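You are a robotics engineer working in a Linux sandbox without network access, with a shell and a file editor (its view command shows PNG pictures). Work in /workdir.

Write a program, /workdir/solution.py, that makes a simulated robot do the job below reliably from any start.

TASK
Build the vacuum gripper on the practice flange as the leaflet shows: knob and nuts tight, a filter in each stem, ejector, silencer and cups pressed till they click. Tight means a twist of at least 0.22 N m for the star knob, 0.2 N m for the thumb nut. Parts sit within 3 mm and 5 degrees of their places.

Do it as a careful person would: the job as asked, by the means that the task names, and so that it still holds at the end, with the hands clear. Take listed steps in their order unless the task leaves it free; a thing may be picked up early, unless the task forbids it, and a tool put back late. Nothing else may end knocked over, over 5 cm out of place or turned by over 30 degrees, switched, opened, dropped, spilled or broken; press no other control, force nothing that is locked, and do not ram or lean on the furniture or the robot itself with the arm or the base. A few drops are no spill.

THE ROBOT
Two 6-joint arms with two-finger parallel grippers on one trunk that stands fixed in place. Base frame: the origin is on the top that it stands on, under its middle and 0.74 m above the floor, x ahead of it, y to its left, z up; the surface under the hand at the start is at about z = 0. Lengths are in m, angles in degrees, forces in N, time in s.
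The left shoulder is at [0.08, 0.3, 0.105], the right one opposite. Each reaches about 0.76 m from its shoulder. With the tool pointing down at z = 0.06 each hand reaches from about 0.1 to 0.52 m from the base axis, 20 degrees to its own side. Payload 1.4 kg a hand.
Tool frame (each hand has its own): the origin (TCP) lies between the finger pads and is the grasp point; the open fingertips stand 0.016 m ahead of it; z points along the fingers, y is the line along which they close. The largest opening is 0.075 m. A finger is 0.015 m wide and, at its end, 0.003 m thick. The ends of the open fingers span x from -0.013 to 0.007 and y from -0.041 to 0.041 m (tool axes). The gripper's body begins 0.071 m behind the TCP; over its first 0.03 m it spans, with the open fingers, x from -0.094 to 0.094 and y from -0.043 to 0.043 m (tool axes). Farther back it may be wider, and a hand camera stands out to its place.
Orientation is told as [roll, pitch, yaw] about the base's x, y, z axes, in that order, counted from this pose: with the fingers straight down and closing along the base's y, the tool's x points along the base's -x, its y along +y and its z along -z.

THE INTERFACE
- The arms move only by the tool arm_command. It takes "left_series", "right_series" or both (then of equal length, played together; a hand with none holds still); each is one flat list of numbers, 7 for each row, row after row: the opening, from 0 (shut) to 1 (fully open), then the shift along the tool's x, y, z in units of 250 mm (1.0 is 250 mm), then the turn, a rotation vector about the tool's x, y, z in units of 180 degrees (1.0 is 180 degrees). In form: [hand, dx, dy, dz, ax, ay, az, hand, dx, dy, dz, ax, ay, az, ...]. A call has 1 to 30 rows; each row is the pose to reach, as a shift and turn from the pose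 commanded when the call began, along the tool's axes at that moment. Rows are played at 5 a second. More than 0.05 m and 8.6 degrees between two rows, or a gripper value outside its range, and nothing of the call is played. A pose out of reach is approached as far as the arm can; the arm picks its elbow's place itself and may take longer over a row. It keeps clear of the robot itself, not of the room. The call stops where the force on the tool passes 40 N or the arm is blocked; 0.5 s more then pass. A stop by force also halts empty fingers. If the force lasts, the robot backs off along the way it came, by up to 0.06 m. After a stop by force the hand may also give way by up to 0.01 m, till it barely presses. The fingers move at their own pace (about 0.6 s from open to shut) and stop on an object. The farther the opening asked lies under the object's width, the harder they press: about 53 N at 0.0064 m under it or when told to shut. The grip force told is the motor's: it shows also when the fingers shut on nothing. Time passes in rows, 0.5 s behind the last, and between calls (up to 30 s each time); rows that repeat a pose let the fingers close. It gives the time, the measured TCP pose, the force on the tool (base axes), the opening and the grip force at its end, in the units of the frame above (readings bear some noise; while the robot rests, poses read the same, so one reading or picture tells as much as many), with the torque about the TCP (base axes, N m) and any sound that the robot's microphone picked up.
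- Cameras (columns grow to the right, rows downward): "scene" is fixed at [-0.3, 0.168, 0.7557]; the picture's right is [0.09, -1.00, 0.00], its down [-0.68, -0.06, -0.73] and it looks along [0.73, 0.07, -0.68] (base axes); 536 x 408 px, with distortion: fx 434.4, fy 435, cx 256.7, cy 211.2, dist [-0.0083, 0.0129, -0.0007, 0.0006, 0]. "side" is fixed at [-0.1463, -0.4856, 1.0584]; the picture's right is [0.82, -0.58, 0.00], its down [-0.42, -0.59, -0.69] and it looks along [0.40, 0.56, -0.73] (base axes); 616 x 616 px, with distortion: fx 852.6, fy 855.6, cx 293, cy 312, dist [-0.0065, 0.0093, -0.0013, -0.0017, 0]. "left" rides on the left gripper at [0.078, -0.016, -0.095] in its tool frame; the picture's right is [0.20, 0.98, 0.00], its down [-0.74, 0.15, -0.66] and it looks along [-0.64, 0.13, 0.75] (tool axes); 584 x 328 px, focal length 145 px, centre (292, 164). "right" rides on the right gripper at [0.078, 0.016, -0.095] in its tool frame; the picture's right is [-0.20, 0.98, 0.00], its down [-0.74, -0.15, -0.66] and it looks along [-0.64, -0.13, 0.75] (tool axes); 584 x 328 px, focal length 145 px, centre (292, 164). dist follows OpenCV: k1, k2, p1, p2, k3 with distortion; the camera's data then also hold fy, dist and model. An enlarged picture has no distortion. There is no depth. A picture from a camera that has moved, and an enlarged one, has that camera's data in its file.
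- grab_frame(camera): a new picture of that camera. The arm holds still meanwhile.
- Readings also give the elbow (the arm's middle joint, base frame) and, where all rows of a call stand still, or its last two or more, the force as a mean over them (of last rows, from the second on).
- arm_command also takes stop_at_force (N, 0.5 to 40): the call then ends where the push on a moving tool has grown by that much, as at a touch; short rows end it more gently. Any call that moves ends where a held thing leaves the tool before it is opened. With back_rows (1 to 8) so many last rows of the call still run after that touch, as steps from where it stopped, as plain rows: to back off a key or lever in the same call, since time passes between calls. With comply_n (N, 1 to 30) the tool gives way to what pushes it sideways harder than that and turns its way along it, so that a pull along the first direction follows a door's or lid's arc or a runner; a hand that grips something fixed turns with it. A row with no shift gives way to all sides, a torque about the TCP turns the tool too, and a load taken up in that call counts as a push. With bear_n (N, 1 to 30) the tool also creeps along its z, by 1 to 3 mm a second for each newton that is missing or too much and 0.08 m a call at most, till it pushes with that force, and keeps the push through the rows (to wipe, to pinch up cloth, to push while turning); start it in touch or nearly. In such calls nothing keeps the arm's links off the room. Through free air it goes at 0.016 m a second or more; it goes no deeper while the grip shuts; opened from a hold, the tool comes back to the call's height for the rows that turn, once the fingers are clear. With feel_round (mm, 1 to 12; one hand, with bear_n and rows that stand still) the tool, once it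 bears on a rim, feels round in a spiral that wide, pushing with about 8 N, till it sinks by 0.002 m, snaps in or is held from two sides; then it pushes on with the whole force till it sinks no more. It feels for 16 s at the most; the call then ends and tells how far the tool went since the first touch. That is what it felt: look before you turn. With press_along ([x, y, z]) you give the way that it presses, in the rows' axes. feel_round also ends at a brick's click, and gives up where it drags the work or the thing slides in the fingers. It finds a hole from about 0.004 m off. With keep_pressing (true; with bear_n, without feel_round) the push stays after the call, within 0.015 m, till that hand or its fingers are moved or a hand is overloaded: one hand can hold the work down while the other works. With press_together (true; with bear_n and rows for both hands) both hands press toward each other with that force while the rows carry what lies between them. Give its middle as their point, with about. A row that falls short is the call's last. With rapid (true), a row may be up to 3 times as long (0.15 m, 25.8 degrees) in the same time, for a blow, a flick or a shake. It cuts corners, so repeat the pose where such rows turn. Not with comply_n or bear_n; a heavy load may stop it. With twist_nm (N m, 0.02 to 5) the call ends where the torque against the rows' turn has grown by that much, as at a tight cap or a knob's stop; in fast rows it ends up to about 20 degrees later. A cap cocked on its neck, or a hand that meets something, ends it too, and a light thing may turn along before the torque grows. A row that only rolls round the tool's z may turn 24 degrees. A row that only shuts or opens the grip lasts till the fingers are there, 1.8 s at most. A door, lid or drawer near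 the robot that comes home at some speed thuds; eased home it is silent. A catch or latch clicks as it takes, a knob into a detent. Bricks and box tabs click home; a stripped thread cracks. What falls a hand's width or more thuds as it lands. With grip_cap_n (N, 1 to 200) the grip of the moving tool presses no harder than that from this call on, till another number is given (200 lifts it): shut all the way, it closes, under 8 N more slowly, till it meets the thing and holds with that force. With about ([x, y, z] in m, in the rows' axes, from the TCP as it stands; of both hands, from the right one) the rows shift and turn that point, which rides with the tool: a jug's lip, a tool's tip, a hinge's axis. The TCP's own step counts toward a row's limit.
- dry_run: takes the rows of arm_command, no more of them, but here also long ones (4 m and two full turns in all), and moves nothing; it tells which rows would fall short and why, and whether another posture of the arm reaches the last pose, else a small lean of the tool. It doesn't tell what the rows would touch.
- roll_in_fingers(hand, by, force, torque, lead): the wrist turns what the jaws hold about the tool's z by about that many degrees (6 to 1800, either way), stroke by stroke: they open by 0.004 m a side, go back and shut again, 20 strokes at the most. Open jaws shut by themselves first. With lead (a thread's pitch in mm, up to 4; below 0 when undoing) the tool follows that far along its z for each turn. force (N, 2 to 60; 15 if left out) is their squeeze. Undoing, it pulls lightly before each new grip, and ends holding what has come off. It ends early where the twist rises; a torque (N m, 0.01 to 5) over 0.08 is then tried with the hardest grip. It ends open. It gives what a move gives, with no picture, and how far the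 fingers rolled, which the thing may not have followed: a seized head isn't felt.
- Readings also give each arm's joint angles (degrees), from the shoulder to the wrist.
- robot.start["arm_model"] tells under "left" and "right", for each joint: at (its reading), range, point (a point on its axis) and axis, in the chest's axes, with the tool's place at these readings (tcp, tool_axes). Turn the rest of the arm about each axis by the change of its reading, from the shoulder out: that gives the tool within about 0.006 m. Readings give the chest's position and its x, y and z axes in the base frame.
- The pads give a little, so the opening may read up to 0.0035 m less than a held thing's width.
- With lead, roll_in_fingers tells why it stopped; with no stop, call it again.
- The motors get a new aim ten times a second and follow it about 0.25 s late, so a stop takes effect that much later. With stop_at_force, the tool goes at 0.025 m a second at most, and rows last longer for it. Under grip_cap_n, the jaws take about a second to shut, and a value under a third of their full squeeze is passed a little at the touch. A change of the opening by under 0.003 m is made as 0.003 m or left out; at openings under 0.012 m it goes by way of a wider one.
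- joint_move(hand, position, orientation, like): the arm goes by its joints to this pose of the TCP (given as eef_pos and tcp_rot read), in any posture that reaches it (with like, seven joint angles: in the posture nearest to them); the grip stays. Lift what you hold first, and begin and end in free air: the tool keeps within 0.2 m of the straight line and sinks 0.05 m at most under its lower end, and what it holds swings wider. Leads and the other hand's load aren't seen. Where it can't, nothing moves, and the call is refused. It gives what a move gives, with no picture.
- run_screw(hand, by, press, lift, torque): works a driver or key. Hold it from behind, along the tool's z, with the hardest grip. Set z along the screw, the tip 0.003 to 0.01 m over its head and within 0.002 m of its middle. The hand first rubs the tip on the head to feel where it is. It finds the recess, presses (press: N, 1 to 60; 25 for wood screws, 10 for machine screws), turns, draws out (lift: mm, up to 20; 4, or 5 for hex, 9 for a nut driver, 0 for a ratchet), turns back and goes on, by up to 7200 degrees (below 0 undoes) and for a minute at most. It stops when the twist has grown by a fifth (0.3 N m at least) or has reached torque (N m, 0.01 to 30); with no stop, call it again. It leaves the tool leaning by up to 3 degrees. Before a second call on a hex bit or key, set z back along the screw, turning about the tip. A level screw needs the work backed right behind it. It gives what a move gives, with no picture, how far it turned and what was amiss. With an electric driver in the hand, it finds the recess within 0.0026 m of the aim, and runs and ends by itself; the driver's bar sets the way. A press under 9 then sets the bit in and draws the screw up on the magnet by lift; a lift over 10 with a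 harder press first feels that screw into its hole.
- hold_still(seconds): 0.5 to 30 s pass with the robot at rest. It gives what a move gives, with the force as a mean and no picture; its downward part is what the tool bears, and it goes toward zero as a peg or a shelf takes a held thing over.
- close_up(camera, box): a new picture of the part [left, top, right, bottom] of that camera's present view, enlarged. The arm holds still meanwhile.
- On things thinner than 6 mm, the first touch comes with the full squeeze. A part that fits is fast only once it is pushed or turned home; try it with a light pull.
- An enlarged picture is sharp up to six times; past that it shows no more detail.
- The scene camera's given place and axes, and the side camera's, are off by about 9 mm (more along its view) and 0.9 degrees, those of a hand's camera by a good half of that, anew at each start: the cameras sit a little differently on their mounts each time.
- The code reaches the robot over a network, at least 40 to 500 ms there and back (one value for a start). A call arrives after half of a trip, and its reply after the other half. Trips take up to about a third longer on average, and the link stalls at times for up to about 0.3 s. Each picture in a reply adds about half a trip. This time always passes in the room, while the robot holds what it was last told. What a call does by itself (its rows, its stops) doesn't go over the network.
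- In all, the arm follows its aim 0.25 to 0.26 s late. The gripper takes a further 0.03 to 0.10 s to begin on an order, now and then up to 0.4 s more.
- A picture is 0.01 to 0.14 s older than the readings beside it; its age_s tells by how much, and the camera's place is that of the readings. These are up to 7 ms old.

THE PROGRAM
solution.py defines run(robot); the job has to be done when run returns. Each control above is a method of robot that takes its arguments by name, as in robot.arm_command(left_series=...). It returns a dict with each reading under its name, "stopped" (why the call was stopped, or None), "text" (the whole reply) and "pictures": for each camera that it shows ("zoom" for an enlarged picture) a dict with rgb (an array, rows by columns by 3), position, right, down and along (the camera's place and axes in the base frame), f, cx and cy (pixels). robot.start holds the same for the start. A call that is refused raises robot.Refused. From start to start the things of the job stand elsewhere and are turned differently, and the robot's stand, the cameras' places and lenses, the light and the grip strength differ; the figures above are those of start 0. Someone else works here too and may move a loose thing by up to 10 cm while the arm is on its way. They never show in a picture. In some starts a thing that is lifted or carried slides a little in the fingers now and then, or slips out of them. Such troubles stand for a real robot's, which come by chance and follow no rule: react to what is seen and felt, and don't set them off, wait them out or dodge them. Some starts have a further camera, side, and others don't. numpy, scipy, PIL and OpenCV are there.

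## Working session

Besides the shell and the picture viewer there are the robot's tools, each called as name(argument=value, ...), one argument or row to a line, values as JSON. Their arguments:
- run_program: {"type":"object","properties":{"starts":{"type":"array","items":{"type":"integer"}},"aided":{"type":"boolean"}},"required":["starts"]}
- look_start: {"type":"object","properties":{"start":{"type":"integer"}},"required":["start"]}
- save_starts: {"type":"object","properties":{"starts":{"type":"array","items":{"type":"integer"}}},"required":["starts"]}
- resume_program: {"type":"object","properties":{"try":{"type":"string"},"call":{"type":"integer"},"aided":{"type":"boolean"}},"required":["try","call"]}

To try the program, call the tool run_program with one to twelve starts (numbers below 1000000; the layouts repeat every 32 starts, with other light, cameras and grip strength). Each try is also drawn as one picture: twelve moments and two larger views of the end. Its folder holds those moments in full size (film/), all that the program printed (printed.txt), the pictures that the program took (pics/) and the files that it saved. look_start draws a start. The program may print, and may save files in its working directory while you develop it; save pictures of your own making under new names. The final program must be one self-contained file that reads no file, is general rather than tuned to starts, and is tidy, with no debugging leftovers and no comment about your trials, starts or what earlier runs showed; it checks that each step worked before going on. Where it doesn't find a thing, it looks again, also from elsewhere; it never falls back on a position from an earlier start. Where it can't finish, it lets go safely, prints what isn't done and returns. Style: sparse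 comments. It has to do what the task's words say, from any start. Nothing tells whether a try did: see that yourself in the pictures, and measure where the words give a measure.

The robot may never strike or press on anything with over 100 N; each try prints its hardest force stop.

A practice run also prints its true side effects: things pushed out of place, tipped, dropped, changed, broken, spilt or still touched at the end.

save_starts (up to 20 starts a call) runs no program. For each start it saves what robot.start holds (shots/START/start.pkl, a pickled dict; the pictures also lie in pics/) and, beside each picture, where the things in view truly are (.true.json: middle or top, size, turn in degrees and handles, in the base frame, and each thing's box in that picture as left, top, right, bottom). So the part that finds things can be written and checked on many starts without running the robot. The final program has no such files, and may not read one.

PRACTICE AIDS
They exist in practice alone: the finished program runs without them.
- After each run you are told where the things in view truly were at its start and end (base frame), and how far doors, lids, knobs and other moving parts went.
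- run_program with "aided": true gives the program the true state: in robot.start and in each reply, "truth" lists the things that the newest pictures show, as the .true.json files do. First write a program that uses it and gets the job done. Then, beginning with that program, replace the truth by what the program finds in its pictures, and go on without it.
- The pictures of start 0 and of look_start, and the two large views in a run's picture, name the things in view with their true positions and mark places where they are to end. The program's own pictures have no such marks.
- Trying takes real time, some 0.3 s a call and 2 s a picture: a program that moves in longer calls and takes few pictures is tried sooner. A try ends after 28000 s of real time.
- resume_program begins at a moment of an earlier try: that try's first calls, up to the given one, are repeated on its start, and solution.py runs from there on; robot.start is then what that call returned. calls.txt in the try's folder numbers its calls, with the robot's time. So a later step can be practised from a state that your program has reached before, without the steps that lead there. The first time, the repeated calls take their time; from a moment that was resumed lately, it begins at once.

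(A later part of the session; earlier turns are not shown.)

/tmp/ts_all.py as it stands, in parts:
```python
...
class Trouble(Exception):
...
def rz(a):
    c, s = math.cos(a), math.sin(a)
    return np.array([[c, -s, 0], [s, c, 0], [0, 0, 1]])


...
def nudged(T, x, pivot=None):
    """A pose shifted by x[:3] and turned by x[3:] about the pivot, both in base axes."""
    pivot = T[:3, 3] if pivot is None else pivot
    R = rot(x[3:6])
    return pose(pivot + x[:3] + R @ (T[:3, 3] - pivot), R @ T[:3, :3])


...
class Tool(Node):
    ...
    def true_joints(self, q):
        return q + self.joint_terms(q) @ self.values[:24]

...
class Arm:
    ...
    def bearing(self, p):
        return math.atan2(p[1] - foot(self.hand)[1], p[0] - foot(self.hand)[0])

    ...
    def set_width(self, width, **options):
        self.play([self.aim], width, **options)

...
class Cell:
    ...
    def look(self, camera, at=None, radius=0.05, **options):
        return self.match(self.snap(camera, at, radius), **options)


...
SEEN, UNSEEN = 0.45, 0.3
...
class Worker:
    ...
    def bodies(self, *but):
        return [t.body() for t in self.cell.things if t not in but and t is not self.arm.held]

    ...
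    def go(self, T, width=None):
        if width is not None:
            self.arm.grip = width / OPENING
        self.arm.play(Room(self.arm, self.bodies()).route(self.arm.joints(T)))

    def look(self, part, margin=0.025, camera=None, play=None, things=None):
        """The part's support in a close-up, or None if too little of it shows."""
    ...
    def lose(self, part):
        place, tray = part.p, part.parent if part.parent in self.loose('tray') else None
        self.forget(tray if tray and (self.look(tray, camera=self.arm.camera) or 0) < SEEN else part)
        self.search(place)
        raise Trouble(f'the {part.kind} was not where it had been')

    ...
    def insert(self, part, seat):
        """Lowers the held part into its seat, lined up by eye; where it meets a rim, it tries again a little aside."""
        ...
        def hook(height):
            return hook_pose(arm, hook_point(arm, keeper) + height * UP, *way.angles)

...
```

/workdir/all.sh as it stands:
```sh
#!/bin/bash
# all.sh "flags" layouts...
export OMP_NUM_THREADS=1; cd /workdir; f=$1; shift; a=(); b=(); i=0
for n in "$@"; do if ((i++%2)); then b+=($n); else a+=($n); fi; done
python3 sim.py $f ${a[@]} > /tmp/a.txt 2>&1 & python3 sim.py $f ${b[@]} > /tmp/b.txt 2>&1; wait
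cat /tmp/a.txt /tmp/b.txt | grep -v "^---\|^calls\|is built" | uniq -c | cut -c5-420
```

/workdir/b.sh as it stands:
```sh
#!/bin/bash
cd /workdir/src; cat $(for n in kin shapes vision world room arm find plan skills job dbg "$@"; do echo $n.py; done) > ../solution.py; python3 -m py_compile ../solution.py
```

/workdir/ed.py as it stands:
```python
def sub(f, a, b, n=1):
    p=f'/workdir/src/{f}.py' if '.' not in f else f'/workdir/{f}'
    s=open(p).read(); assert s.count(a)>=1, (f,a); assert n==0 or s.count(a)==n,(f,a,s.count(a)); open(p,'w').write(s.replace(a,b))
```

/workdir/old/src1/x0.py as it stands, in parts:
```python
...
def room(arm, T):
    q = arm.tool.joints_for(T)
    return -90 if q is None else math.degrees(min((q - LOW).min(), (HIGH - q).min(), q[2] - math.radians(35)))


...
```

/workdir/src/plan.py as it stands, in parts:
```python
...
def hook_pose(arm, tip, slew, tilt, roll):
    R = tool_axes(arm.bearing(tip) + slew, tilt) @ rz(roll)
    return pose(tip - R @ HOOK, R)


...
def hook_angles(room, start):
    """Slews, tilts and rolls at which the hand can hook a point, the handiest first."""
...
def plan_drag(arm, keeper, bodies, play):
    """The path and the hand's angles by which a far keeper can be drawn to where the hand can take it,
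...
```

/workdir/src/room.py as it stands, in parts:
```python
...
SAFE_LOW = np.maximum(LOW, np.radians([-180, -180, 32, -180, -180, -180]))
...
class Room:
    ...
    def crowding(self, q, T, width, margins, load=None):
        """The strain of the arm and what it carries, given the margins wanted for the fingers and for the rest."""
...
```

```bash
cd /workdir; cat > /tmp/e5.py <<'E'
import sys; sys.path.insert(0,'/workdir')
from ed import sub
sub('room', """            worst = max(worst, 1 - slack, 0.25 - 0.57 * (q - SAFE_LOW)[2], self.crowding(q, U, width, (0.008, 0.018)))
""", """            unsure = q[2] < 0.75 and (abs(self.arm.tool.true_joints(q) - q)[2] - 0.22) / 0.08
            worst = max(worst, 1 - slack, 0.25 - 0.57 * (q - SAFE_LOW)[2], unsure, self.crowding(q, U, width, (0.008, 0.018)))
""")
sub('room', """        \"\"\"The strain of a working pose and of those above it, the joints' limits included.\"\"\"
""", """        \"\"\"The strain of a working pose and of those above it, with the joints' limits and the errors of a stretched elbow.\"\"\"
""")
sub('plan', """    for slew, roll in itertools.product(np.radians([0, -12, 12, -24, 24]), np.radians([-60, 60, -40, 40, -78, 78, -92, 92])):
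        strains = [(room.strain(hook_pose(room.arm, start, slew, tilt, roll), 0, (0, 0.024), 1), tilt) for tilt in np.radians(np.arange(28, 73, 1.5))]
        cost, tilt = min((2 * strain + tilt if strain < 1 else math.inf, tilt) for strain, tilt in strains)
        if cost < math.inf:
            found.append((cost + 0.5 * abs(slew) + 0.3 * abs(abs(roll) - 1.05), slew, tilt, roll))
    return [angles for _, *angles in sorted(found)]
""", """    for slew, roll in itertools.product(HOOK_SLEWS, HOOK_ROLLS):
        best = (math.inf, 0.0)
        for tilt in itertools.takewhile(lambda tilt: tilt < best[1] + 0.1 or best[0] == math.inf, np.radians(np.arange(28, 73, 1.2))):
            strain = room.strain(hook_pose(room.arm, start, slew, tilt, roll), 0, (0, 0.024), 1)
            if strain < 1:
                best = min(best, (2 * strain + tilt, tilt))
        if best[0] < math.inf:
            found.append((best[0] + 0.5 * abs(slew) + 0.3 * abs(abs(roll) - 1.05), slew, best[1], roll))
    return [angles for _, *angles in sorted(found)]
""")
sub('plan', """HOOK = np.array([0.002, 0, 0.012])
""", """HOOK = np.array([0.002, 0, 0.012])
HOOK_SLEWS, HOOK_ROLLS = np.radians([0, -5, 5, -9, 9, -13, 13, -22, 22]), np.radians([-60, 60, -40, 40, -78, 78, -92, 92])
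""")
sub('skills', """        self.go(nudged(hook(0.05), np.r_[-0.03 * rz(arm.bearing(keeper.p))[:, 0], 0, 0, 0]), 0.03)
        if (self.look(keeper, 0.07) or 0) < UNSEEN and (self.look(keeper, 0.03) or 0) < UNSEEN:
            self.lose(keeper)
        way = plan_drag(arm, keeper, self.bodies(keeper), way.play / 2)
        if not way:
            raise Trouble('the keeper cannot be hooked')
        arm.set_width(0)
""", """        for _ in range(3):
            self.go(nudged(hook(0.05), np.r_[-0.03 * rz(arm.bearing(keeper.p))[:, 0], 0, 0, 0]), 0.03)
            if (self.look(keeper, 0.07) or 0) < UNSEEN and (self.look(keeper, 0.03) or 0) < UNSEEN:
                self.lose(keeper)
            before, way = way.angles, plan_drag(arm, keeper, self.bodies(keeper), way.play / 2, way.angles)
            if not way:
                raise Trouble('the keeper cannot be hooked')
            if np.abs(np.subtract(before, way.angles)).max() < 0.2:
                break
        arm.set_width(0)
""")
sub('plan', """def hook_angles(room, start):
    \"\"\"Slews, tilts and rolls at which the hand can hook a point, the handiest first.\"\"\"
""", """def hook_angles(room, start, liked):
    \"\"\"Slews, tilts and rolls at which the hand can hook a point, the handiest and those with the liked roll first.\"\"\"
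""")
sub('plan', "0.3 * abs(abs(roll) - 1.05), slew", "0.3 * abs(abs(roll) - 1.05) - 0.4 * (roll == liked), slew")
sub('plan', "def plan_drag(arm, keeper, bodies, play):", "def plan_drag(arm, keeper, bodies, play, roll=None):")
sub('plan', "choices = hook_angles(room, start)", "choices = hook_angles(room, start, roll)")
sub('skills', "way.play / 2, way.angles)", "way.play / 2, way.angles[2])")
E
python3 /tmp/e5.py; ./b.sh y; X=y ./all.sh mock 14 22 7 30 0 25 | cut -c1-200; grep -h "drag \[" /tmp/s/{14,22,7,30}/notes.txt; grep -h real /tmp/a.txt /tmp/b.txt
```

```text
  1 left out of reach: []
  1 14: sim 126s pics 20 aside 2 drags 2 troubles 0 BAD ['frame', 'knob', 'stem', 'stem', 'stem', 'stem', 'keeper', 'keeper', 'nut', 'nut', 'silencer', 'ejector', 'filter', 'filter', 'filter', 'filter
  1 left out of reach: []
  1 7: sim 126s pics 20 aside 2 drags 2 troubles 0 BAD ['frame', 'knob', 'stem', 'stem', 'stem', 'stem', 'keeper', 'keeper', 'nut', 'nut', 'silencer', 'ejector', 'filter', 'filter', 'filter', 'filter'
  1 left out of reach: []
  1 0: sim 118s pics 20 aside 2 drags 2 troubles 0 BAD ['frame', 'knob', 'stem', 'stem', 'stem', 'stem', 'keeper', 'keeper', 'nut', 'nut', 'silencer', 'ejector', 'filter', 'filter', 'filter', 'filter'
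  1 left out of reach: []
  1 22: sim 80s pics 10 aside 0 drags 2 troubles 0 BAD ['frame', 'knob', 'stem', 'stem', 'stem', 'stem', 'keeper', 'keeper', 'nut', 'nut', 'silencer', 'ejector', 'filter', 'filter', 'filter', 'filter'
  1 left out of reach: []
  1 30: sim 147s pics 26 aside 3 drags 2 troubles 0 BAD ['frame', 'knob', 'stem', 'stem', 'stem', 'stem', 'keeper', 'keeper', 'nut', 'nut', 'silencer', 'ejector', 'filter', 'filter', 'filter', 'filter
  1 left out of reach: []
  1 25: sim 123s pics 20 aside 2 drags 2 troubles 0 BAD ['frame', 'knob', 'stem', 'stem', 'stem', 'stem', 'keeper', 'keeper', 'nut', 'nut', 'silencer', 'ejector', 'filter', 'filter', 'filter', 'filter
[9 9] drag [774. 337.  12.] [  0.   0. -41.] -> [642.  304.5   0. ] [ 0.   0.  94.9] [  0.   55.6 -60. ] 18
[44 64] drag [829. 290.  12.] [  0.   0. -41.] -> [665.8 289.1   0. ] [ 0.   0.  88.9] [ -5.   62.8 -92. ] 18
[9 10] drag [774. 380.  12.] [  0.   0. -51.] -> [645.8 306.    0. ] [  0.    0.  115.9] [  0.   54.4 -60. ] 18
[28 42] drag [820. 324.  12.] [  0.   0. -51.] -> [652.1 246.2   0. ] [  0.    0.  103.9] [-13.   55.6  78. ] 18
[9 9] drag [746. 369.  12.] [  0.   0. -26.] -> [663.5 333.6   0. ] [  0.    0.  103.3] [  0.   50.8 -60. ] 18
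[42 61] drag [810. 338.  12.] [  0.   0. -26.] -> [650.8 311.1   0. ] [ 0.   0.  93.1] [-22.   61.6  78. ] 18
[26 33] drag [768. 479.  12.] [  0.   0. -56.] -> [629.5 431.3   0. ] [  0.    0.  104.8] [  0.   55.6 -60. ] 18
[61 85] drag [809. 420.  12.] [  0.   0. -56.] -> [629.5 388.4   0. ] [ 0.   0.  98.7] [  0.   62.8 -60. ] 18
calls 82 real 6 cpu 7
calls 81 real 7 cpu 14
calls 78 real 8 cpu 22
calls 50 real 5 cpu 6
calls 99 real 13 cpu 18
calls 81 real 7 cpu 25
```

run_program(
  starts=[14,46,22,54,7,94],
)

```text
start 14: the program ran to its end; ended at 82 s after 62 calls; force stops 0; side effects: none; picture: runs/051_start14/film.png
truly, at the start (base frame, m): gripper frame middle [0.585, 0.506, 0.02], turned -104.0 degrees; cup stem middle [0.468, 0.041, 0.029], turned -144.0 degrees; filter middle [0.439, 0.081, 0.016], turned -144.0 degrees; cup stem middle [0.429, 0.013, 0.029], turned -144.0 degrees; filter middle [0.4, 0.053, 0.016], turned -144.0 degrees; cup stem middle [0.39, -0.015, 0.029], turned -144.0 degrees; filter middle [0.361, 0.025, 0.016], turned -144.0 degrees; cup stem middle [0.351, -0.043, 0.029], turned -144.0 degrees; filter middle [0.322, -0.003, 0.016], turned -144.0 degrees; keeper plate middle [0.774, 0.337, 0.016], turned -41.0 degrees; keeper plate middle [0.829, 0.29, 0.016], turned -41.0 degrees; star knob middle [0.31, 0.22, 0.008], turned -131.0 degrees; suction cup middle [0.253, 0.175, 0.018], turned -119.0 degrees; suction cup middle [0.317, 0.137, 0.018], turned -137.0 degrees; suction cup middle [0.209, 0.07, 0.018], turned -162.0 degrees; suction cup middle [0.169, -0.035, 0.018], turned -126.0 degrees
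truly, at the end (base frame, m): gripper frame middle [0.585, 0.506, 0.02], turned -104.0 degrees; cup stem middle [0.468, 0.041, 0.029], turned -144.0 degrees; filter middle [0.439, 0.081, 0.016], turned -144.0 degrees; cup stem middle [0.429, 0.013, 0.029], turned -144.0 degrees; filter middle [0.4, 0.053, 0.016], turned -144.0 degrees; cup stem middle [0.39, -0.015, 0.029], turned -144.0 degrees; filter middle [0.361, 0.025, 0.016], turned -144.0 degrees; cup stem middle [0.351, -0.043, 0.029], turned -144.0 degrees; filter middle [0.322, -0.003, 0.016], turned -144.0 degrees; keeper plate middle [0.367, 0.431, 0.004], turned -67.0 degrees; keeper plate middle [0.829, 0.291, 0.016], turned -41.0 degrees; star knob middle [0.31, 0.22, 0.008], turned -131.0 degrees; suction cup middle [0.253, 0.175, 0.018], turned -119.0 degrees; suction cup middle [0.317, 0.137, 0.018], turned -137.0 degrees; suction cup middle [0.209, 0.07, 0.018], turned -162.0 degrees; suction cup middle [0.169, -0.035, 0.018], turned -126.0 degrees
left out of reach: [('keeper', '[832.5 290.6  12.6] [  0.1  -0.1 139.1]')]
calls 62 real 110 cpu 23

start 46: the program ran to its end; ended at 91 s after 61 calls; force stops 0; side effects: none; picture: runs/051_start46/film.png
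truly, at the start (base frame, m): gripper frame middle [0.585, 0.506, 0.02], turned -104.0 degrees; cup stem middle [0.468, 0.041, 0.029], turned -144.0 degrees; filter middle [0.439, 0.081, 0.016], turned -144.0 degrees; cup stem middle [0.429, 0.013, 0.029], turned -144.0 degrees; filter middle [0.4, 0.053, 0.016], turned -144.0 degrees; cup stem middle [0.39, -0.015, 0.029], turned -144.0 degrees; filter middle [0.361, 0.025, 0.016], turned -144.0 degrees; cup stem middle [0.351, -0.043, 0.029], turned -144.0 degrees; filter middle [0.322, -0.003, 0.016], turned -144.0 degrees; keeper plate middle [0.774, 0.337, 0.016], turned -41.0 degrees; keeper plate middle [0.829, 0.29, 0.016], turned -41.0 degrees; star knob middle [0.31, 0.22, 0.008], turned -131.0 degrees; suction cup middle [0.253, 0.175, 0.018], turned -119.0 degrees; suction cup middle [0.317, 0.137, 0.018], turned -137.0 degrees; suction cup middle [0.209, 0.07, 0.018], turned -162.0 degrees; suction cup middle [0.169, -0.035, 0.018], turned -126.0 degrees
truly, at the end (base frame, m): gripper frame middle [0.585, 0.506, 0.02], turned -104.0 degrees; cup stem middle [0.468, 0.041, 0.029], turned -144.0 degrees; filter middle [0.439, 0.081, 0.016], turned -144.0 degrees; cup stem middle [0.429, 0.013, 0.029], turned -144.0 degrees; filter middle [0.4, 0.053, 0.016], turned -144.0 degrees; cup stem middle [0.39, -0.015, 0.029], turned -144.0 degrees; filter middle [0.361, 0.025, 0.016], turned -144.0 degrees; cup stem middle [0.351, -0.043, 0.029], turned -144.0 degrees; filter middle [0.322, -0.003, 0.016], turned -144.0 degrees; keeper plate middle [0.369, 0.431, 0.004], turned -67.0 degrees; keeper plate middle [0.829, 0.29, 0.016], turned -41.0 degrees; star knob middle [0.31, 0.22, 0.008], turned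 -131.0 degrees; suction cup middle [0.253, 0.175, 0.018], turned -119.0 degrees; suction cup middle [0.317, 0.137, 0.018], turned -137.0 degrees; suction cup middle [0.209, 0.07, 0.018], turned -162.0 degrees; suction cup middle [0.169, -0.035, 0.018], turned -126.0 degrees
left out of reach: [('keeper', '[832.  291.7  14.1] [  0.2   0.2 139.3]')]
calls 61 real 119 cpu 24

start 22: the program ran to its end; ended at 188 s after 99 calls; force stops 0; side effects: none; picture: runs/051_start22/film.png
truly, at the start (base frame, m): gripper frame middle [0.584, 0.441, 0.02], turned -143.0 degrees; cup stem middle [0.459, 0.022, 0.029], turned -136.0 degrees; filter middle [0.425, 0.058, 0.016], turned -136.0 degrees; cup stem middle [0.425, -0.011, 0.029], turned -136.0 degrees; filter middle [0.39, 0.025, 0.016], turned -136.0 degrees; cup stem middle [0.391, -0.044, 0.029], turned -136.0 degrees; filter middle [0.356, -0.009, 0.016], turned -136.0 degrees; cup stem middle [0.356, -0.078, 0.029], turned -136.0 degrees; filter middle [0.321, -0.042, 0.016], turned -136.0 degrees; keeper plate middle [0.774, 0.38, 0.016], turned -51.0 degrees; keeper plate middle [0.82, 0.324, 0.016], turned -51.0 degrees; star knob middle [0.245, 0.252, 0.008], turned -165.0 degrees; suction cup middle [0.348, 0.253, 0.018], turned -133.0 degrees; suction cup middle [0.259, 0.102, 0.018], turned -122.0 degrees; suction cup middle [0.145, 0.121, 0.018], turned -110.0 degrees; suction cup middle [0.085, 0.021, 0.018], turned -135.0 degrees
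truly, at the end (base frame, m): gripper frame middle [0.584, 0.441, 0.02], turned -143.0 degrees; cup stem middle [0.459, 0.022, 0.029], turned -136.0 degrees; filter middle [0.425, 0.058, 0.016], turned -136.0 degrees; cup stem middle [0.425, -0.011, 0.029], turned -136.0 degrees; filter middle [0.39, 0.025, 0.016], turned -136.0 degrees; cup stem middle [0.391, -0.044, 0.029], turned -136.0 degrees; filter middle [0.356, -0.009, 0.016], turned -136.0 degrees; cup stem middle [0.356, -0.078, 0.029], turned -136.0 degrees; filter middle [0.321, -0.042, 0.016], turned -136.0 degrees; keeper plate middle [0.413, 0.517, 0.004], turned -58.0 degrees; keeper plate middle [0.305, 0.367, 0.004], turned -74.0 degrees; star knob middle [0.245, 0.252, 0.008], turned -165.0 degrees; suction cup middle [0.348, 0.253, 0.018], turned -133.0 degrees; suction cup middle [0.259, 0.102, 0.018], turned -122.0 degrees; suction cup middle [0.145, 0.121, 0.018], turned -110.0 degrees; suction cup middle [0.085, 0.021, 0.018], turned -135.0 degrees
left out of reach: []
calls 99 real 200 cpu 22

start 54: the program ran to its end; ended at 137 s after 106 calls; force stops 0; side effects: none; picture: runs/051_start54/film.png
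truly, at the start (base frame, m): gripper frame middle [0.584, 0.441, 0.02], turned -143.0 degrees; cup stem middle [0.459, 0.022, 0.029], turned -136.0 degrees; filter middle [0.425, 0.058, 0.016], turned -136.0 degrees; cup stem middle [0.425, -0.011, 0.029], turned -136.0 degrees; filter middle [0.39, 0.025, 0.016], turned -136.0 degrees; cup stem middle [0.391, -0.044, 0.029], turned -136.0 degrees; filter middle [0.356, -0.009, 0.016], turned -136.0 degrees; cup stem middle [0.356, -0.078, 0.029], turned -136.0 degrees; filter middle [0.321, -0.042, 0.016], turned -136.0 degrees; keeper plate middle [0.774, 0.38, 0.016], turned -51.0 degrees; keeper plate middle [0.82, 0.324, 0.016], turned -51.0 degrees; star knob middle [0.245, 0.252, 0.008], turned -165.0 degrees; suction cup middle [0.348, 0.253, 0.018], turned -133.0 degrees; suction cup middle [0.259, 0.102, 0.018], turned -122.0 degrees; suction cup middle [0.145, 0.121, 0.018], turned -110.0 degrees; suction cup middle [0.085, 0.021, 0.018], turned -135.0 degrees
truly, at the end (base frame, m): gripper frame middle [0.584, 0.441, 0.02], turned -143.0 degrees; cup stem middle [0.459, 0.022, 0.029], turned -136.0 degrees; filter middle [0.425, 0.058, 0.016], turned -136.0 degrees; cup stem middle [0.425, -0.011, 0.029], turned -136.0 degrees; filter middle [0.39, 0.025, 0.016], turned -136.0 degrees; cup stem middle [0.391, -0.044, 0.029], turned -136.0 degrees; filter middle [0.356, -0.009, 0.016], turned -136.0 degrees; cup stem middle [0.356, -0.078, 0.029], turned -136.0 degrees; filter middle [0.321, -0.042, 0.016], turned -136.0 degrees; keeper plate middle [0.413, 0.516, 0.004], turned -59.0 degrees; keeper plate middle [0.305, 0.366, 0.004], turned -75.0 degrees; star knob middle [0.245, 0.252, 0.008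], turned -165.0 degrees; suction cup middle [0.348, 0.253, 0.018], turned -133.0 degrees; suction cup middle [0.259, 0.102, 0.018], turned -122.0 degrees; suction cup middle [0.145, 0.121, 0.018], turned -110.0 degrees; suction cup middle [0.085, 0.021, 0.018], turned -135.0 degrees
left out of reach: []
calls 106 real 173 cpu 21

start 7: the program ran to its end; ended at 141 s after 97 calls; force stops 0; side effects: none; picture: runs/051_start7/film.png
truly, at the start (base frame, m): gripper frame middle [0.544, 0.436, 0.02], turned -140.0 degrees; cup stem middle [0.485, 0.101, 0.029], turned -140.0 degrees; filter middle [0.453, 0.14, 0.016], turned -140.0 degrees; cup stem middle [0.448, 0.071, 0.029], turned -140.0 degrees; filter middle [0.416, 0.109, 0.016], turned -140.0 degrees; cup stem middle [0.411, 0.04, 0.029], turned -140.0 degrees; filter middle [0.379, 0.079, 0.016], turned -140.0 degrees; cup stem middle [0.374, 0.01, 0.029], turned -140.0 degrees; filter middle [0.342, 0.048, 0.016], turned -140.0 degrees; keeper plate middle [0.746, 0.369, 0.016], turned -26.0 degrees; keeper plate middle [0.81, 0.338, 0.016], turned -26.0 degrees; star knob middle [0.307, 0.229, 0.008], turned -128.0 degrees; suction cup middle [0.332, 0.288, 0.018], turned -132.0 degrees; suction cup middle [0.288, 0.111, 0.018], turned -155.0 degrees; suction cup middle [0.162, 0.105, 0.018], turned -173.0 degrees; suction cup middle [0.151, -0.053, 0.018], turned -168.0 degrees
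truly, at the end (base frame, m): gripper frame middle [0.544, 0.436, 0.02], turned -140.0 degrees; cup stem middle [0.485, 0.101, 0.029], turned -140.0 degrees; filter middle [0.453, 0.14, 0.016], turned -140.0 degrees; cup stem middle [0.448, 0.071, 0.029], turned -140.0 degrees; filter middle [0.416, 0.109, 0.016], turned -140.0 degrees; cup stem middle [0.411, 0.04, 0.029], turned -140.0 degrees; filter middle [0.379, 0.079, 0.016], turned -140.0 degrees; cup stem middle [0.374, 0.01, 0.029], turned -140.0 degrees; filter middle [0.342, 0.048, 0.016], turned -140.0 degrees; keeper plate middle [0.41, 0.515, 0.004], turned -59.0 degrees; keeper plate middle [0.285, 0.39, 0.004], turned -93.0 degrees; star knob middle [0.307, 0.229, 0.008], turned -128.0 degrees; suction cup middle [0.332, 0.288, 0.018], turned -132.0 degrees; suction cup middle [0.288, 0.111, 0.018], turned -155.0 degrees; suction cup middle [0.162, 0.105, 0.018], turned -173.0 degrees; suction cup middle [0.151, -0.053, 0.018], turned -168.0 degrees
left out of reach: []
calls 97 real 162 cpu 16

start 94: the program ran to its end; ended at 173 s after 118 calls; force stops 0; side effects: none; picture: runs/051_start94/film.png
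truly, at the start (base frame, m): gripper frame middle [0.535, 0.511, 0.02], turned -115.0 degrees; cup stem middle [0.453, 0.037, 0.029], turned -145.0 degrees; filter middle [0.424, 0.078, 0.016], turned -145.0 degrees; cup stem middle [0.413, 0.009, 0.029], turned -145.0 degrees; filter middle [0.385, 0.05, 0.016], turned -145.0 degrees; cup stem middle [0.374, -0.018, 0.029], turned -145.0 degrees; filter middle [0.345, 0.023, 0.016], turned -145.0 degrees; cup stem middle [0.335, -0.046, 0.029], turned -145.0 degrees; filter middle [0.306, -0.005, 0.016], turned -145.0 degrees; keeper plate middle [0.768, 0.479, 0.016], turned -56.0 degrees; keeper plate middle [0.809, 0.42, 0.016], turned -56.0 degrees; star knob middle [0.403, 0.313, 0.008], turned -152.0 degrees; suction cup middle [0.386, 0.196, 0.018], turned -111.0 degrees; suction cup middle [0.303, 0.162, 0.018], turned -96.0 degrees; suction cup middle [0.235, 0.103, 0.018], turned -164.0 degrees; suction cup middle [0.182, -0.009, 0.018], turned -152.0 degrees
truly, at the end (base frame, m): gripper frame middle [0.399, 0.547, 0.02], turned -145.0 degrees; cup stem middle [0.453, 0.037, 0.029], turned -145.0 degrees; filter middle [0.424, 0.078, 0.016], turned -145.0 degrees; cup stem middle [0.413, 0.009, 0.029], turned -145.0 degrees; filter middle [0.385, 0.05, 0.016], turned -145.0 degrees; cup stem middle [0.374, -0.018, 0.029], turned -145.0 degrees; filter middle [0.345, 0.023, 0.016], turned -145.0 degrees; cup stem middle [0.335, -0.046, 0.029], turned -145.0 degrees; filter middle [0.306, -0.005, 0.016], turned -145.0 degrees; keeper plate middle [0.469, 0.446, 0.004], turned -70.0 degrees; keeper plate middle [0.298, 0.361, 0.004], turned -76.0 degrees; star knob middle [0.403, 0.313, 0.008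], turned -152.0 degrees; suction cup middle [0.386, 0.196, 0.018], turned -111.0 degrees; suction cup middle [0.303, 0.162, 0.018], turned -96.0 degrees; suction cup middle [0.235, 0.103, 0.018], turned -164.0 degrees; suction cup middle [0.182, -0.009, 0.018], turned -152.0 degrees
left out of reach: []
calls 118 real 216 cpu 37
```

```bash
cd /workdir && cat b.sh && ./b.sh && wc -l solution.py src/*.py && python3 -c "import ast;ast.parse(open('solution.py').read())" && ls runs | tail -5
```

```text
#!/bin/bash
cd /workdir/src; cat $(for n in kin shapes vision world room arm find plan skills job dbg "$@"; do echo $n.py; done) > ../solution.py; python3 -m py_compile ../solution.py
  2435 solution.py
   275 src/arm.py
    58 src/d.py
    92 src/dbg.py
   225 src/find.py
   281 src/job.py
   166 src/kin.py
    28 src/m.py
   252 src/plan.py
   165 src/room.py
   166 src/shapes.py
   323 src/skills.py
   277 src/vision.py
   213 src/world.py
    30 src/x.py
    12 src/y.py
    16 src/z.py
  5014 total
051_start22
051_start46
051_start54
051_start7
051_start94
```

```bash
cd /workdir && cat src/job.py src/dbg.py
```

```text
# ---------------------------------------------------------------- the job

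STEMS = [(i * STEM_AT[0], j * STEM_AT[1]) for i, j in CORNERS]
STUDS = [(-STUD_AT, 0), (STUD_AT, 0)]

# The leaflet's steps: the part, its places on the frame and its height over the frame's underside (mm).
STEPS = [('frame', [(0, 0)], 0), ('knob', [(0, 0)], FRAME_THICK), ('stem', STEMS, FRAME_THICK), ('keeper', STUDS, FRAME_THICK + COLLAR),
         ('nut', STUDS, FRAME_THICK + COLLAR + KEEPER_THICK), ('silencer', [(-PORT_AT, 0)], FRAME_THICK),
         ('ejector', [(PORT_AT, 0)], FRAME_THICK), ('filter', STEMS, FRAME_THICK + 28), ('cup', STEMS, FRAME_THICK + 32)]
ORDER = [kind for kind, *_ in STEPS]
FETCH = ('keeper', 'cup', 'knob', 'nut', 'stem', 'filter', 'keeper')


def find_flange(cell):
    cameras = [arm.camera for arm in cell.arms] + cell.fixed
    views = [cell.view(camera, cell.robot.start['pictures'][camera.name]) for camera in cameras]
    for inward in (0, 35, -25, None):
        for view in views:
            for T in candidates(cell, view, 'flange', 3):
                if confirm(cell, view.camera, 'flange', T):
                    return cell.things[-1]
        if inward is not None:
            for arm in cell.arms:
                arm.play([np.radians([-SIDE[arm.hand] * inward, -10, 95, 85, 0, 0])] * 2)
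            views = (cell.snap(camera) for camera in cameras)
    raise Trouble('the flange is nowhere to be seen')


def park(arm):
    """Folds an arm up, and turns it outward if there is room."""
    folded = np.r_[arm.aim[0], TUCKED[1], 0]
    arm.play([np.r_[arm.aim[0], TUCKED[1, 0], arm.aim[2:]], folded])
    room = Room(arm, [t.body() for t in arm.cell.things])
    way = np.linspace(folded, np.r_[SIDE[arm.hand] * math.pi / 2, folded[1:]], 12)
    if all(room.crowding(q, arm.tool.model(q), OPENING, (0.08, 0.08)) < 0.1 for q in way):
        arm.play(way[-1:])


class Builder(Worker):
    def __init__(self, cell, flange):
        super().__init__(cell, min(cell.arms, key=lambda arm: arm.away(flange.p)))
        self.seats = []
        for kind, places, z in STEPS:
            seats = [Seat(kind, pose(np.array([x, y, FLANGE_TOP + z]) * MM), flange, PARTS[kind].entry, True) for x, y in places]
            self.seats += sorted(seats, key=lambda seat: -self.arm.away(seat.p))

    def prepare(self):
        arm = self.arm
        park(next(a for a in self.cell.arms if a is not arm))
        with contextlib.suppress(Trouble):
            self.overlook(apply(self.fitted[0].T, [0, -0.12, 0]))
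        for width in (0.05, OPENING):
            arm.set_width(width)
            self.cell.look(arm.camera, apply(arm.T, [-0.01, 0, 0]), 0.055, things=arm.fingers)
        self.search()
        self.begun = True

    def ahead(self, part, seat):
        """The bodies that will stand around when a part is due for a seat."""
        step = ORDER.index(seat.kind)
        return ([t.body() for t in self.cell.things if t is not part and (t in self.fitted or t.kind not in ORDER[:step + 1])]
                + [Body(s.kind, s.T) for s in self.seats if s is not seat and not s.part and ORDER.index(s.kind) <= step])

    def move(self, part, seat):
        self.take(part, seat.grip.hold)
        self.lift(part)
        self.insert(part, seat)

    def set_aside(self, part, seat, reserved=()):
        """Stands a part where it can be taken to its seat from. False if there is no such place."""
        now, then = self.bodies(part), self.ahead(part, seat)
        limits = [limit for limit in (0.6, 0.85) if taking_cost(self.arm, part.kind, part.T, now, limit) < math.inf]
        spots = limits and free_spots(self.arm, part, now + [Body(s.kind, s.T) for s in self.seats] + list(reserved))[:30]
        for limit, T in itertools.product(limits, spots):
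            spot = Seat(part.kind, T)
            if plan(self.arm, T, seat, then, then, 0.6).cost < math.inf:
                spot.grip = plan(self.arm, part.T, spot, now, now, limit)
                if spot.grip.cost < math.inf:
                    note('set aside', part.kind, show(part.T), '->', show(T), '%.2f' % spot.grip.cost)
                    self.move(part, spot)
                    self.leave(spot)
                    self.let_go(part.kind)
                    self.look(part)
                    return True
        return False

    def open_seat(self, kind):
        return next(s for s in self.seats if s.kind == kind and not s.part)

    def out_of_reach(self, part):
        """Whether a part could not be taken from where it stands once it is due."""
        seat = self.open_seat(part.kind)
        then = self.ahead(part, seat)
        return plan(self.arm, part.T, seat, then, then, 0.65).cost == math.inf

    def make_room(self):
        """Fetches the parts that lie too far, or that the growing gripper would put out of the hand's reach."""
        for kind in FETCH:
            seat = self.open_seat(kind)
            for _ in range(8):
                parts = sorted(self.loose(kind), key=lambda t: self.arm.away(t.p))
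                if not any(self.out_of_reach(t) and self.bring_near(t, seat) for t in parts):
                    break

    def choose(self, seat):
        """A part for the seat, brought within reach if need be; sets the seat's grip."""
        for _ in range(8):
            if not self.loose(seat.kind):
                self.search()
            parts = sorted(self.loose(seat.kind), key=lambda t: self.arm.away(t.p))
            if not parts:
                raise Trouble(f'no {seat.kind} is to be seen')
            for limit in (0.7, 0.95):
                grips = [plan(self.arm, t.T, seat, self.bodies(t), self.bodies(t), limit) for t in parts]
                seat.grip, part = min(zip(grips, parts), key=lambda pair: pair[0].cost)
                if seat.grip.cost < math.inf:
                    note('chose', part.kind, show(part.T), 'cost %.2f tilt %.0f' % (seat.grip.cost, 180 - math.degrees(lean_of(seat.grip.hold))), 'stroke %.0f' % math.degrees(seat.grip.stroke))
                    return part
                if limit < 0.9 and any(self.bring_near(t, seat) for t in parts):
                    break
            else:
                break
        raise Trouble(f'no {seat.kind} can be brought to its place')

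    def bring_near(self, part, seat):
        if toppled(part.T):
            return self.turn_up(part, seat)
        return self.set_aside(part, seat) or part.kind == 'keeper' and self.draw_near(part)

    def despite(self, part, planner):
        """The smallest groups of neighbours without which the planner finds a way for a part, each with that way."""
        near = sorted((t for t in self.loose() if t.kind in PARTS and t is not part), key=lambda t: np.linalg.norm(t.p - part.p))[:3]
        enough = []
        for group in (group for size in range(3) for group in itertools.combinations(near, size)):
            way = not any(set(smaller) <= set(group) for smaller in enough) and planner(self.bodies(part, *group))
            if way:
                enough.append(group)
                yield group, way

    def clear(self, group, reserved):
        return any(not toppled(t.T) and self.set_aside(t, self.open_seat(t.kind), reserved) for t in group)

    def turn_up(self, part, seat):
        """Takes a toppled part one step toward standing, or clears a neighbour away. False if neither can be done."""
        then = self.ahead(part, seat)
        spots = (T for T in free_spots(self.arm, part, self.bodies(part) + [Body(s.kind, s.T) for s in self.seats]))
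        spots = [T[:3, 3] for T in itertools.islice((T for T in spots if plan(self.arm, T, seat, then, then, 0.6).cost < math.inf), 0, 60, 2)]
        for group, spot in self.despite(part, lambda bodies: plan_turn(self.arm, part.body(), bodies, spots)):
            if not group:
                note('turn', part.kind, show(part.T), '->', show(spot.T), 'lean %.0f -> %.0f' % tuple(np.degrees([lean_of(part.T), lean_of(spot.T)])), 'tool', show(part.T @ spot.grip.hold), show(spot.T @ spot.grip.hold), '%.2f' % spot.grip.cost)
                self.move(part, spot)
                self.leave(spot)
                self.forget(part)
                self.let_go(part.kind)
                self.search(spot.p)
                return True
            if self.clear(group, [part.body(), Body(part.kind, spot.T)]):
                return True
        return False

    def draw_near(self, keeper):
        """Drags a keeper, or clears a neighbour out of its way. False if neither can be done."""
        for play in (18, 0):
            for group, way in self.despite(keeper, lambda bodies: plan_drag(self.arm, keeper, bodies, play)):
                if not group:
                    note('drag', show(keeper.T), '->', show(way.end), np.degrees(way.angles), play)
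                    self.drag(keeper, way)
                    return True
                if self.clear(group, [Body('keeper', pose(tip, way.end[:3, :3] @ rz(turn))) for tip in way.tips for turn in (0, 1.5)]):
                    return True
        return False

    def inspect(self, seat):
        """Checks that the part stands in its seat; the seats above it then go by it."""
        part, play = seat.part, spread(1, 4, 3, 2 * (seat.kind in OBLONG))
        support = self.look(part, 0.03, play=play) or 0
        if support < SEEN:
            self.overlook(seat.p, seat.p[2] + 0.09)
            support = max(self.look(part, camera=camera, play=play) or 0 for camera in [self.arm.camera] + self.cell.fixed)
        miss = inv(seat.T) @ part.T
        note('inspect', part.kind, '%.2f' % support, show(miss))
        if support < UNSEEN or np.linalg.norm(miss[:3, 3]) > 0.0028 or lean_of(miss) > 0.07:
            if support < UNSEEN or part.kind not in THREADS:
                self.fitted.remove(part)
                seat.part = None
            if support < UNSEEN:
                self.lose(part)
            raise Trouble(f'the {part.kind} does not sit right')
        local = pose([*part.local[:2, 3], seat.local[2, 3]], rz(yaw_of(part.local)))
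        self.cell.belief.attach(part, seat.parent, local, spread(0.25, 0.15, 0.2, 0.8 * (seat.kind in OBLONG)))
        for above in self.seats[self.seats.index(seat) + 1:]:
            if part.kind == 'frame' or part.kind == 'stem' and np.linalg.norm((above.p - seat.p)[:2]) < 0.005:
                above.local, above.parent = inv(seat.T @ pose(R=rz(seat.grip.turn))) @ above.T, part

    def fill(self, seat):
        arm = self.arm
        if not seat.part:
            if seat is self.seats[0]:
                self.make_room()
            part = self.choose(seat)
            self.move(part, seat)
            seat.part = part
            self.fitted.append(part)
            if seat.kind in SNAPS and not arm.can_press(arm.T, seat.p):
                self.leave(seat)
                self.let_go(seat.kind)
                hold = pressing_hold(arm, part, self.bodies())
                note('regrip', hold is not None and show(hold))
                if hold is not None:
                    seat.grip = seat.grip._replace(hold=hold)
        if not arm.held:
            self.take(seat.part, seat.grip.hold)
        if seat.kind in THREADS:
            self.screw(seat)
        elif seat.kind in SNAPS:
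            self.press(seat)
        else:
            self.leave(seat)
        self.let_go(seat.kind)
        if seat.kind == 'knob':
            self.cell.belief.loosen(seat.parent, spread(0.2, 0, 0, 1.5))
        self.inspect(seat)
        seat.done = True

    def recover(self, seat):
        """Frees the hand after a mishap: a part that is still held goes back to where it came from."""
        arm = self.arm
        part, arm.held = arm.held, None
        arm.play([arm.aim] * 2)
        if part and arm.width < 0.6 * PARTS[part.kind].width:
            self.forget(part)
        elif part:
            arm.held = part
            try:
                if part is not seat.part:
                    arm.rise(0.03)
                    self.insert(part, self.home)
            finally:
                self.leave(seat if part is seat.part else self.home)
        arm.set_width(max(arm.width + 0.008, PARTS[seat.kind].opening))
        arm.rise(0.04)
        if part and part not in self.cell.things:
            self.search(arm.tool.p)

    def build(self):
        for seat in self.seats:
            checkpoint(self, seat)
            for _ in range(8):
                if seat.done:
                    break
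                try:
                    self.fill(seat)
                except Trouble as trouble:
                    print(f'{seat.kind}: {trouble}')
                    note('TROUBLE', trouble)
                    seat.failed.append(seat.grip.tilt)
                    with contextlib.suppress(Trouble):
                        self.recover(seat)
            if not seat.done:
                raise Trouble(f'the {seat.kind} could not be fitted')

    def withdraw(self):
        arm = self.arm
        arm.play(Room(arm, self.bodies()).route(np.r_[arm.aim[0], TUCKED[0], 0]), OPENING)


def run(robot):
    cell, builder = Cell(robot), None
    try:
        builder = Builder(cell, find_flange(cell))
        builder.prepare()
        builder.build()
        print('The gripper is built.')
    except Trouble as trouble:
        missing = [seat.kind for seat in builder.seats if not seat.done] if builder else ORDER
        print(f'Giving up: {trouble}. Not fitted: {", ".join(missing)}.')
    if builder:
        with contextlib.suppress(Trouble):
            builder.withdraw()


import pickle, sys, types, os, time, traceback
np.set_printoptions(precision=2, suppress=True, linewidth=250)
LOG, NOTES, KEEP = [], None, True


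def note(*a):
    print(f'[{SPY.n} {SPY.clock:.0f}]', *a, file=NOTES, flush=True)


class Spy:
    def __init__(self, robot):
        self.robot, self.n, self.start, self.Refused, self.truth, self.clock = robot, 0, robot.start, robot.Refused, {}, 0
        self.text = open('texts.txt', 'w')

    def __getattr__(self, name):
        def call(**a):
            r = getattr(self.robot, name)(**a)
            self.n += 1
            self.clock = r.get('clock', self.clock)
            if KEEP:
                slim = {k: v for k, v in r.items() if k != 'pictures'}
                slim['pictures'] = {c: dict(p, rgb=cv2.imencode('.png', p['rgb'])[1]) for c, p in (r.get('pictures') or {}).items()}
                LOG.append((self.n, name, a, slim))
            if r.get('truth'): self.truth = r['truth']
            lines = [l for l in r['text'].split('\n') if not l.startswith(('left_', 'right_', 'chest', 'clock', 'truth', 'left joints', 'right joints'))]
            print(self.n, r.get('clock'), name, {k: v for k, v in a.items() if 'series' not in k}, r['stopped'], ' | '.join(lines)[:600], file=self.text, flush=True)
            if r.get('heard') or r['stopped']: note('HEARD' if r.get('heard') else 'STOP', r.get('heard'), r['stopped'])
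            return r
        return call


class Dump(pickle.Pickler):
    def persistent_id(self, o):
        if isinstance(o, Spy): return ('spy', '')
        if isinstance(o, Shape): return ('shape', [k for k, v in SHAPES.items() if v is o][0])
        if isinstance(o, type) and globals().get(o.__name__) is o: return ('class', o.__name__)


class Load(pickle.Unpickler):
    def persistent_load(self, p):
        return SPY if p[0] == 'spy' else SHAPES[p[1]] if p[0] == 'shape' else globals()[p[1]]


def checkpoint(builder, seat):
    if seat.done: return
    for c in builder.cell.belief.nodes:
        if isinstance(c, Camera): c.lens.rgb = c.lens.image = c.lens.blocked = None; c.lens.slopes = {}
    if KEEP:
        with open(f'ck_{SPY.n}.pkl', 'wb') as f: Dump(f).dump(builder)
    note('=====', seat.kind, builder.seats.index(seat), 'real %.0f' % (time.time() - T0), 'cpu %.0f' % time.process_time())


def restore(run, n):
    SPY.n = n
    return Load(open(f'/workdir/runs/{run}/ck_{n}.pkl', 'rb')).load()


def draw(fit, things):
    name = ' '.join(f'{t.kind[:4]}{int(s * 100)}/{n}' for t, s, n in zip(things, fit.support, fit.count) if n >= 12)
    note('   look', fit.view.camera.name, name, 'x2 %.0f' % (fit.x @ fit.x), '' if fit.sound() else 'UNSOUND')
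    if not KEEP: return
    os.makedirs('fits', exist_ok=True)
    im = cv2.resize(fit.view.rgb[:, :, ::-1].copy(), None, fx=1.5, fy=1.5, interpolation=cv2.INTER_CUBIC)
    uv = fit.samples()[0]
    found = getattr(fit, 'found', [])
    for u, f in zip(uv, found if len(found) == len(uv) else np.zeros(len(uv), bool)):
        cv2.circle(im, tuple(int(x) for x in np.round(((u + 0.5) * 1.5 - 0.5) * 16)), 10, (0, 255, 255) if f else (255, 0, 255), -1, cv2.LINE_AA, 4)
    cv2.putText(im, f'{SPY.n} {name}', (4, 16), 0, 0.5, (0, 0, 255), 1)
    k = 0
    while os.path.exists(f'fits/{SPY.n:04d}_{k}.jpg'): k += 1
    cv2.imwrite(f'fits/{SPY.n:04d}_{k}.jpg', im)


def show(T):
    return f'{np.round(T[:3, 3] * 1e3, 1)} {np.round(np.degrees(Rotation.from_matrix(T[:3, :3]).as_euler("xyz")), 1)}'


main = run


def run(robot):
    global SPY, NOTES, T0
    NOTES, SPY, T0 = open('notes.txt', 'w'), Spy(robot), time.time()
    try:
        main(SPY)
    except Exception:
        print(traceback.format_exc()[-1500:])
    finally:
        pickle.dump(LOG, open('log.pkl', 'wb'))
        print('calls', SPY.n, 'real', round(time.time() - T0), 'cpu', round(time.process_time()))
```

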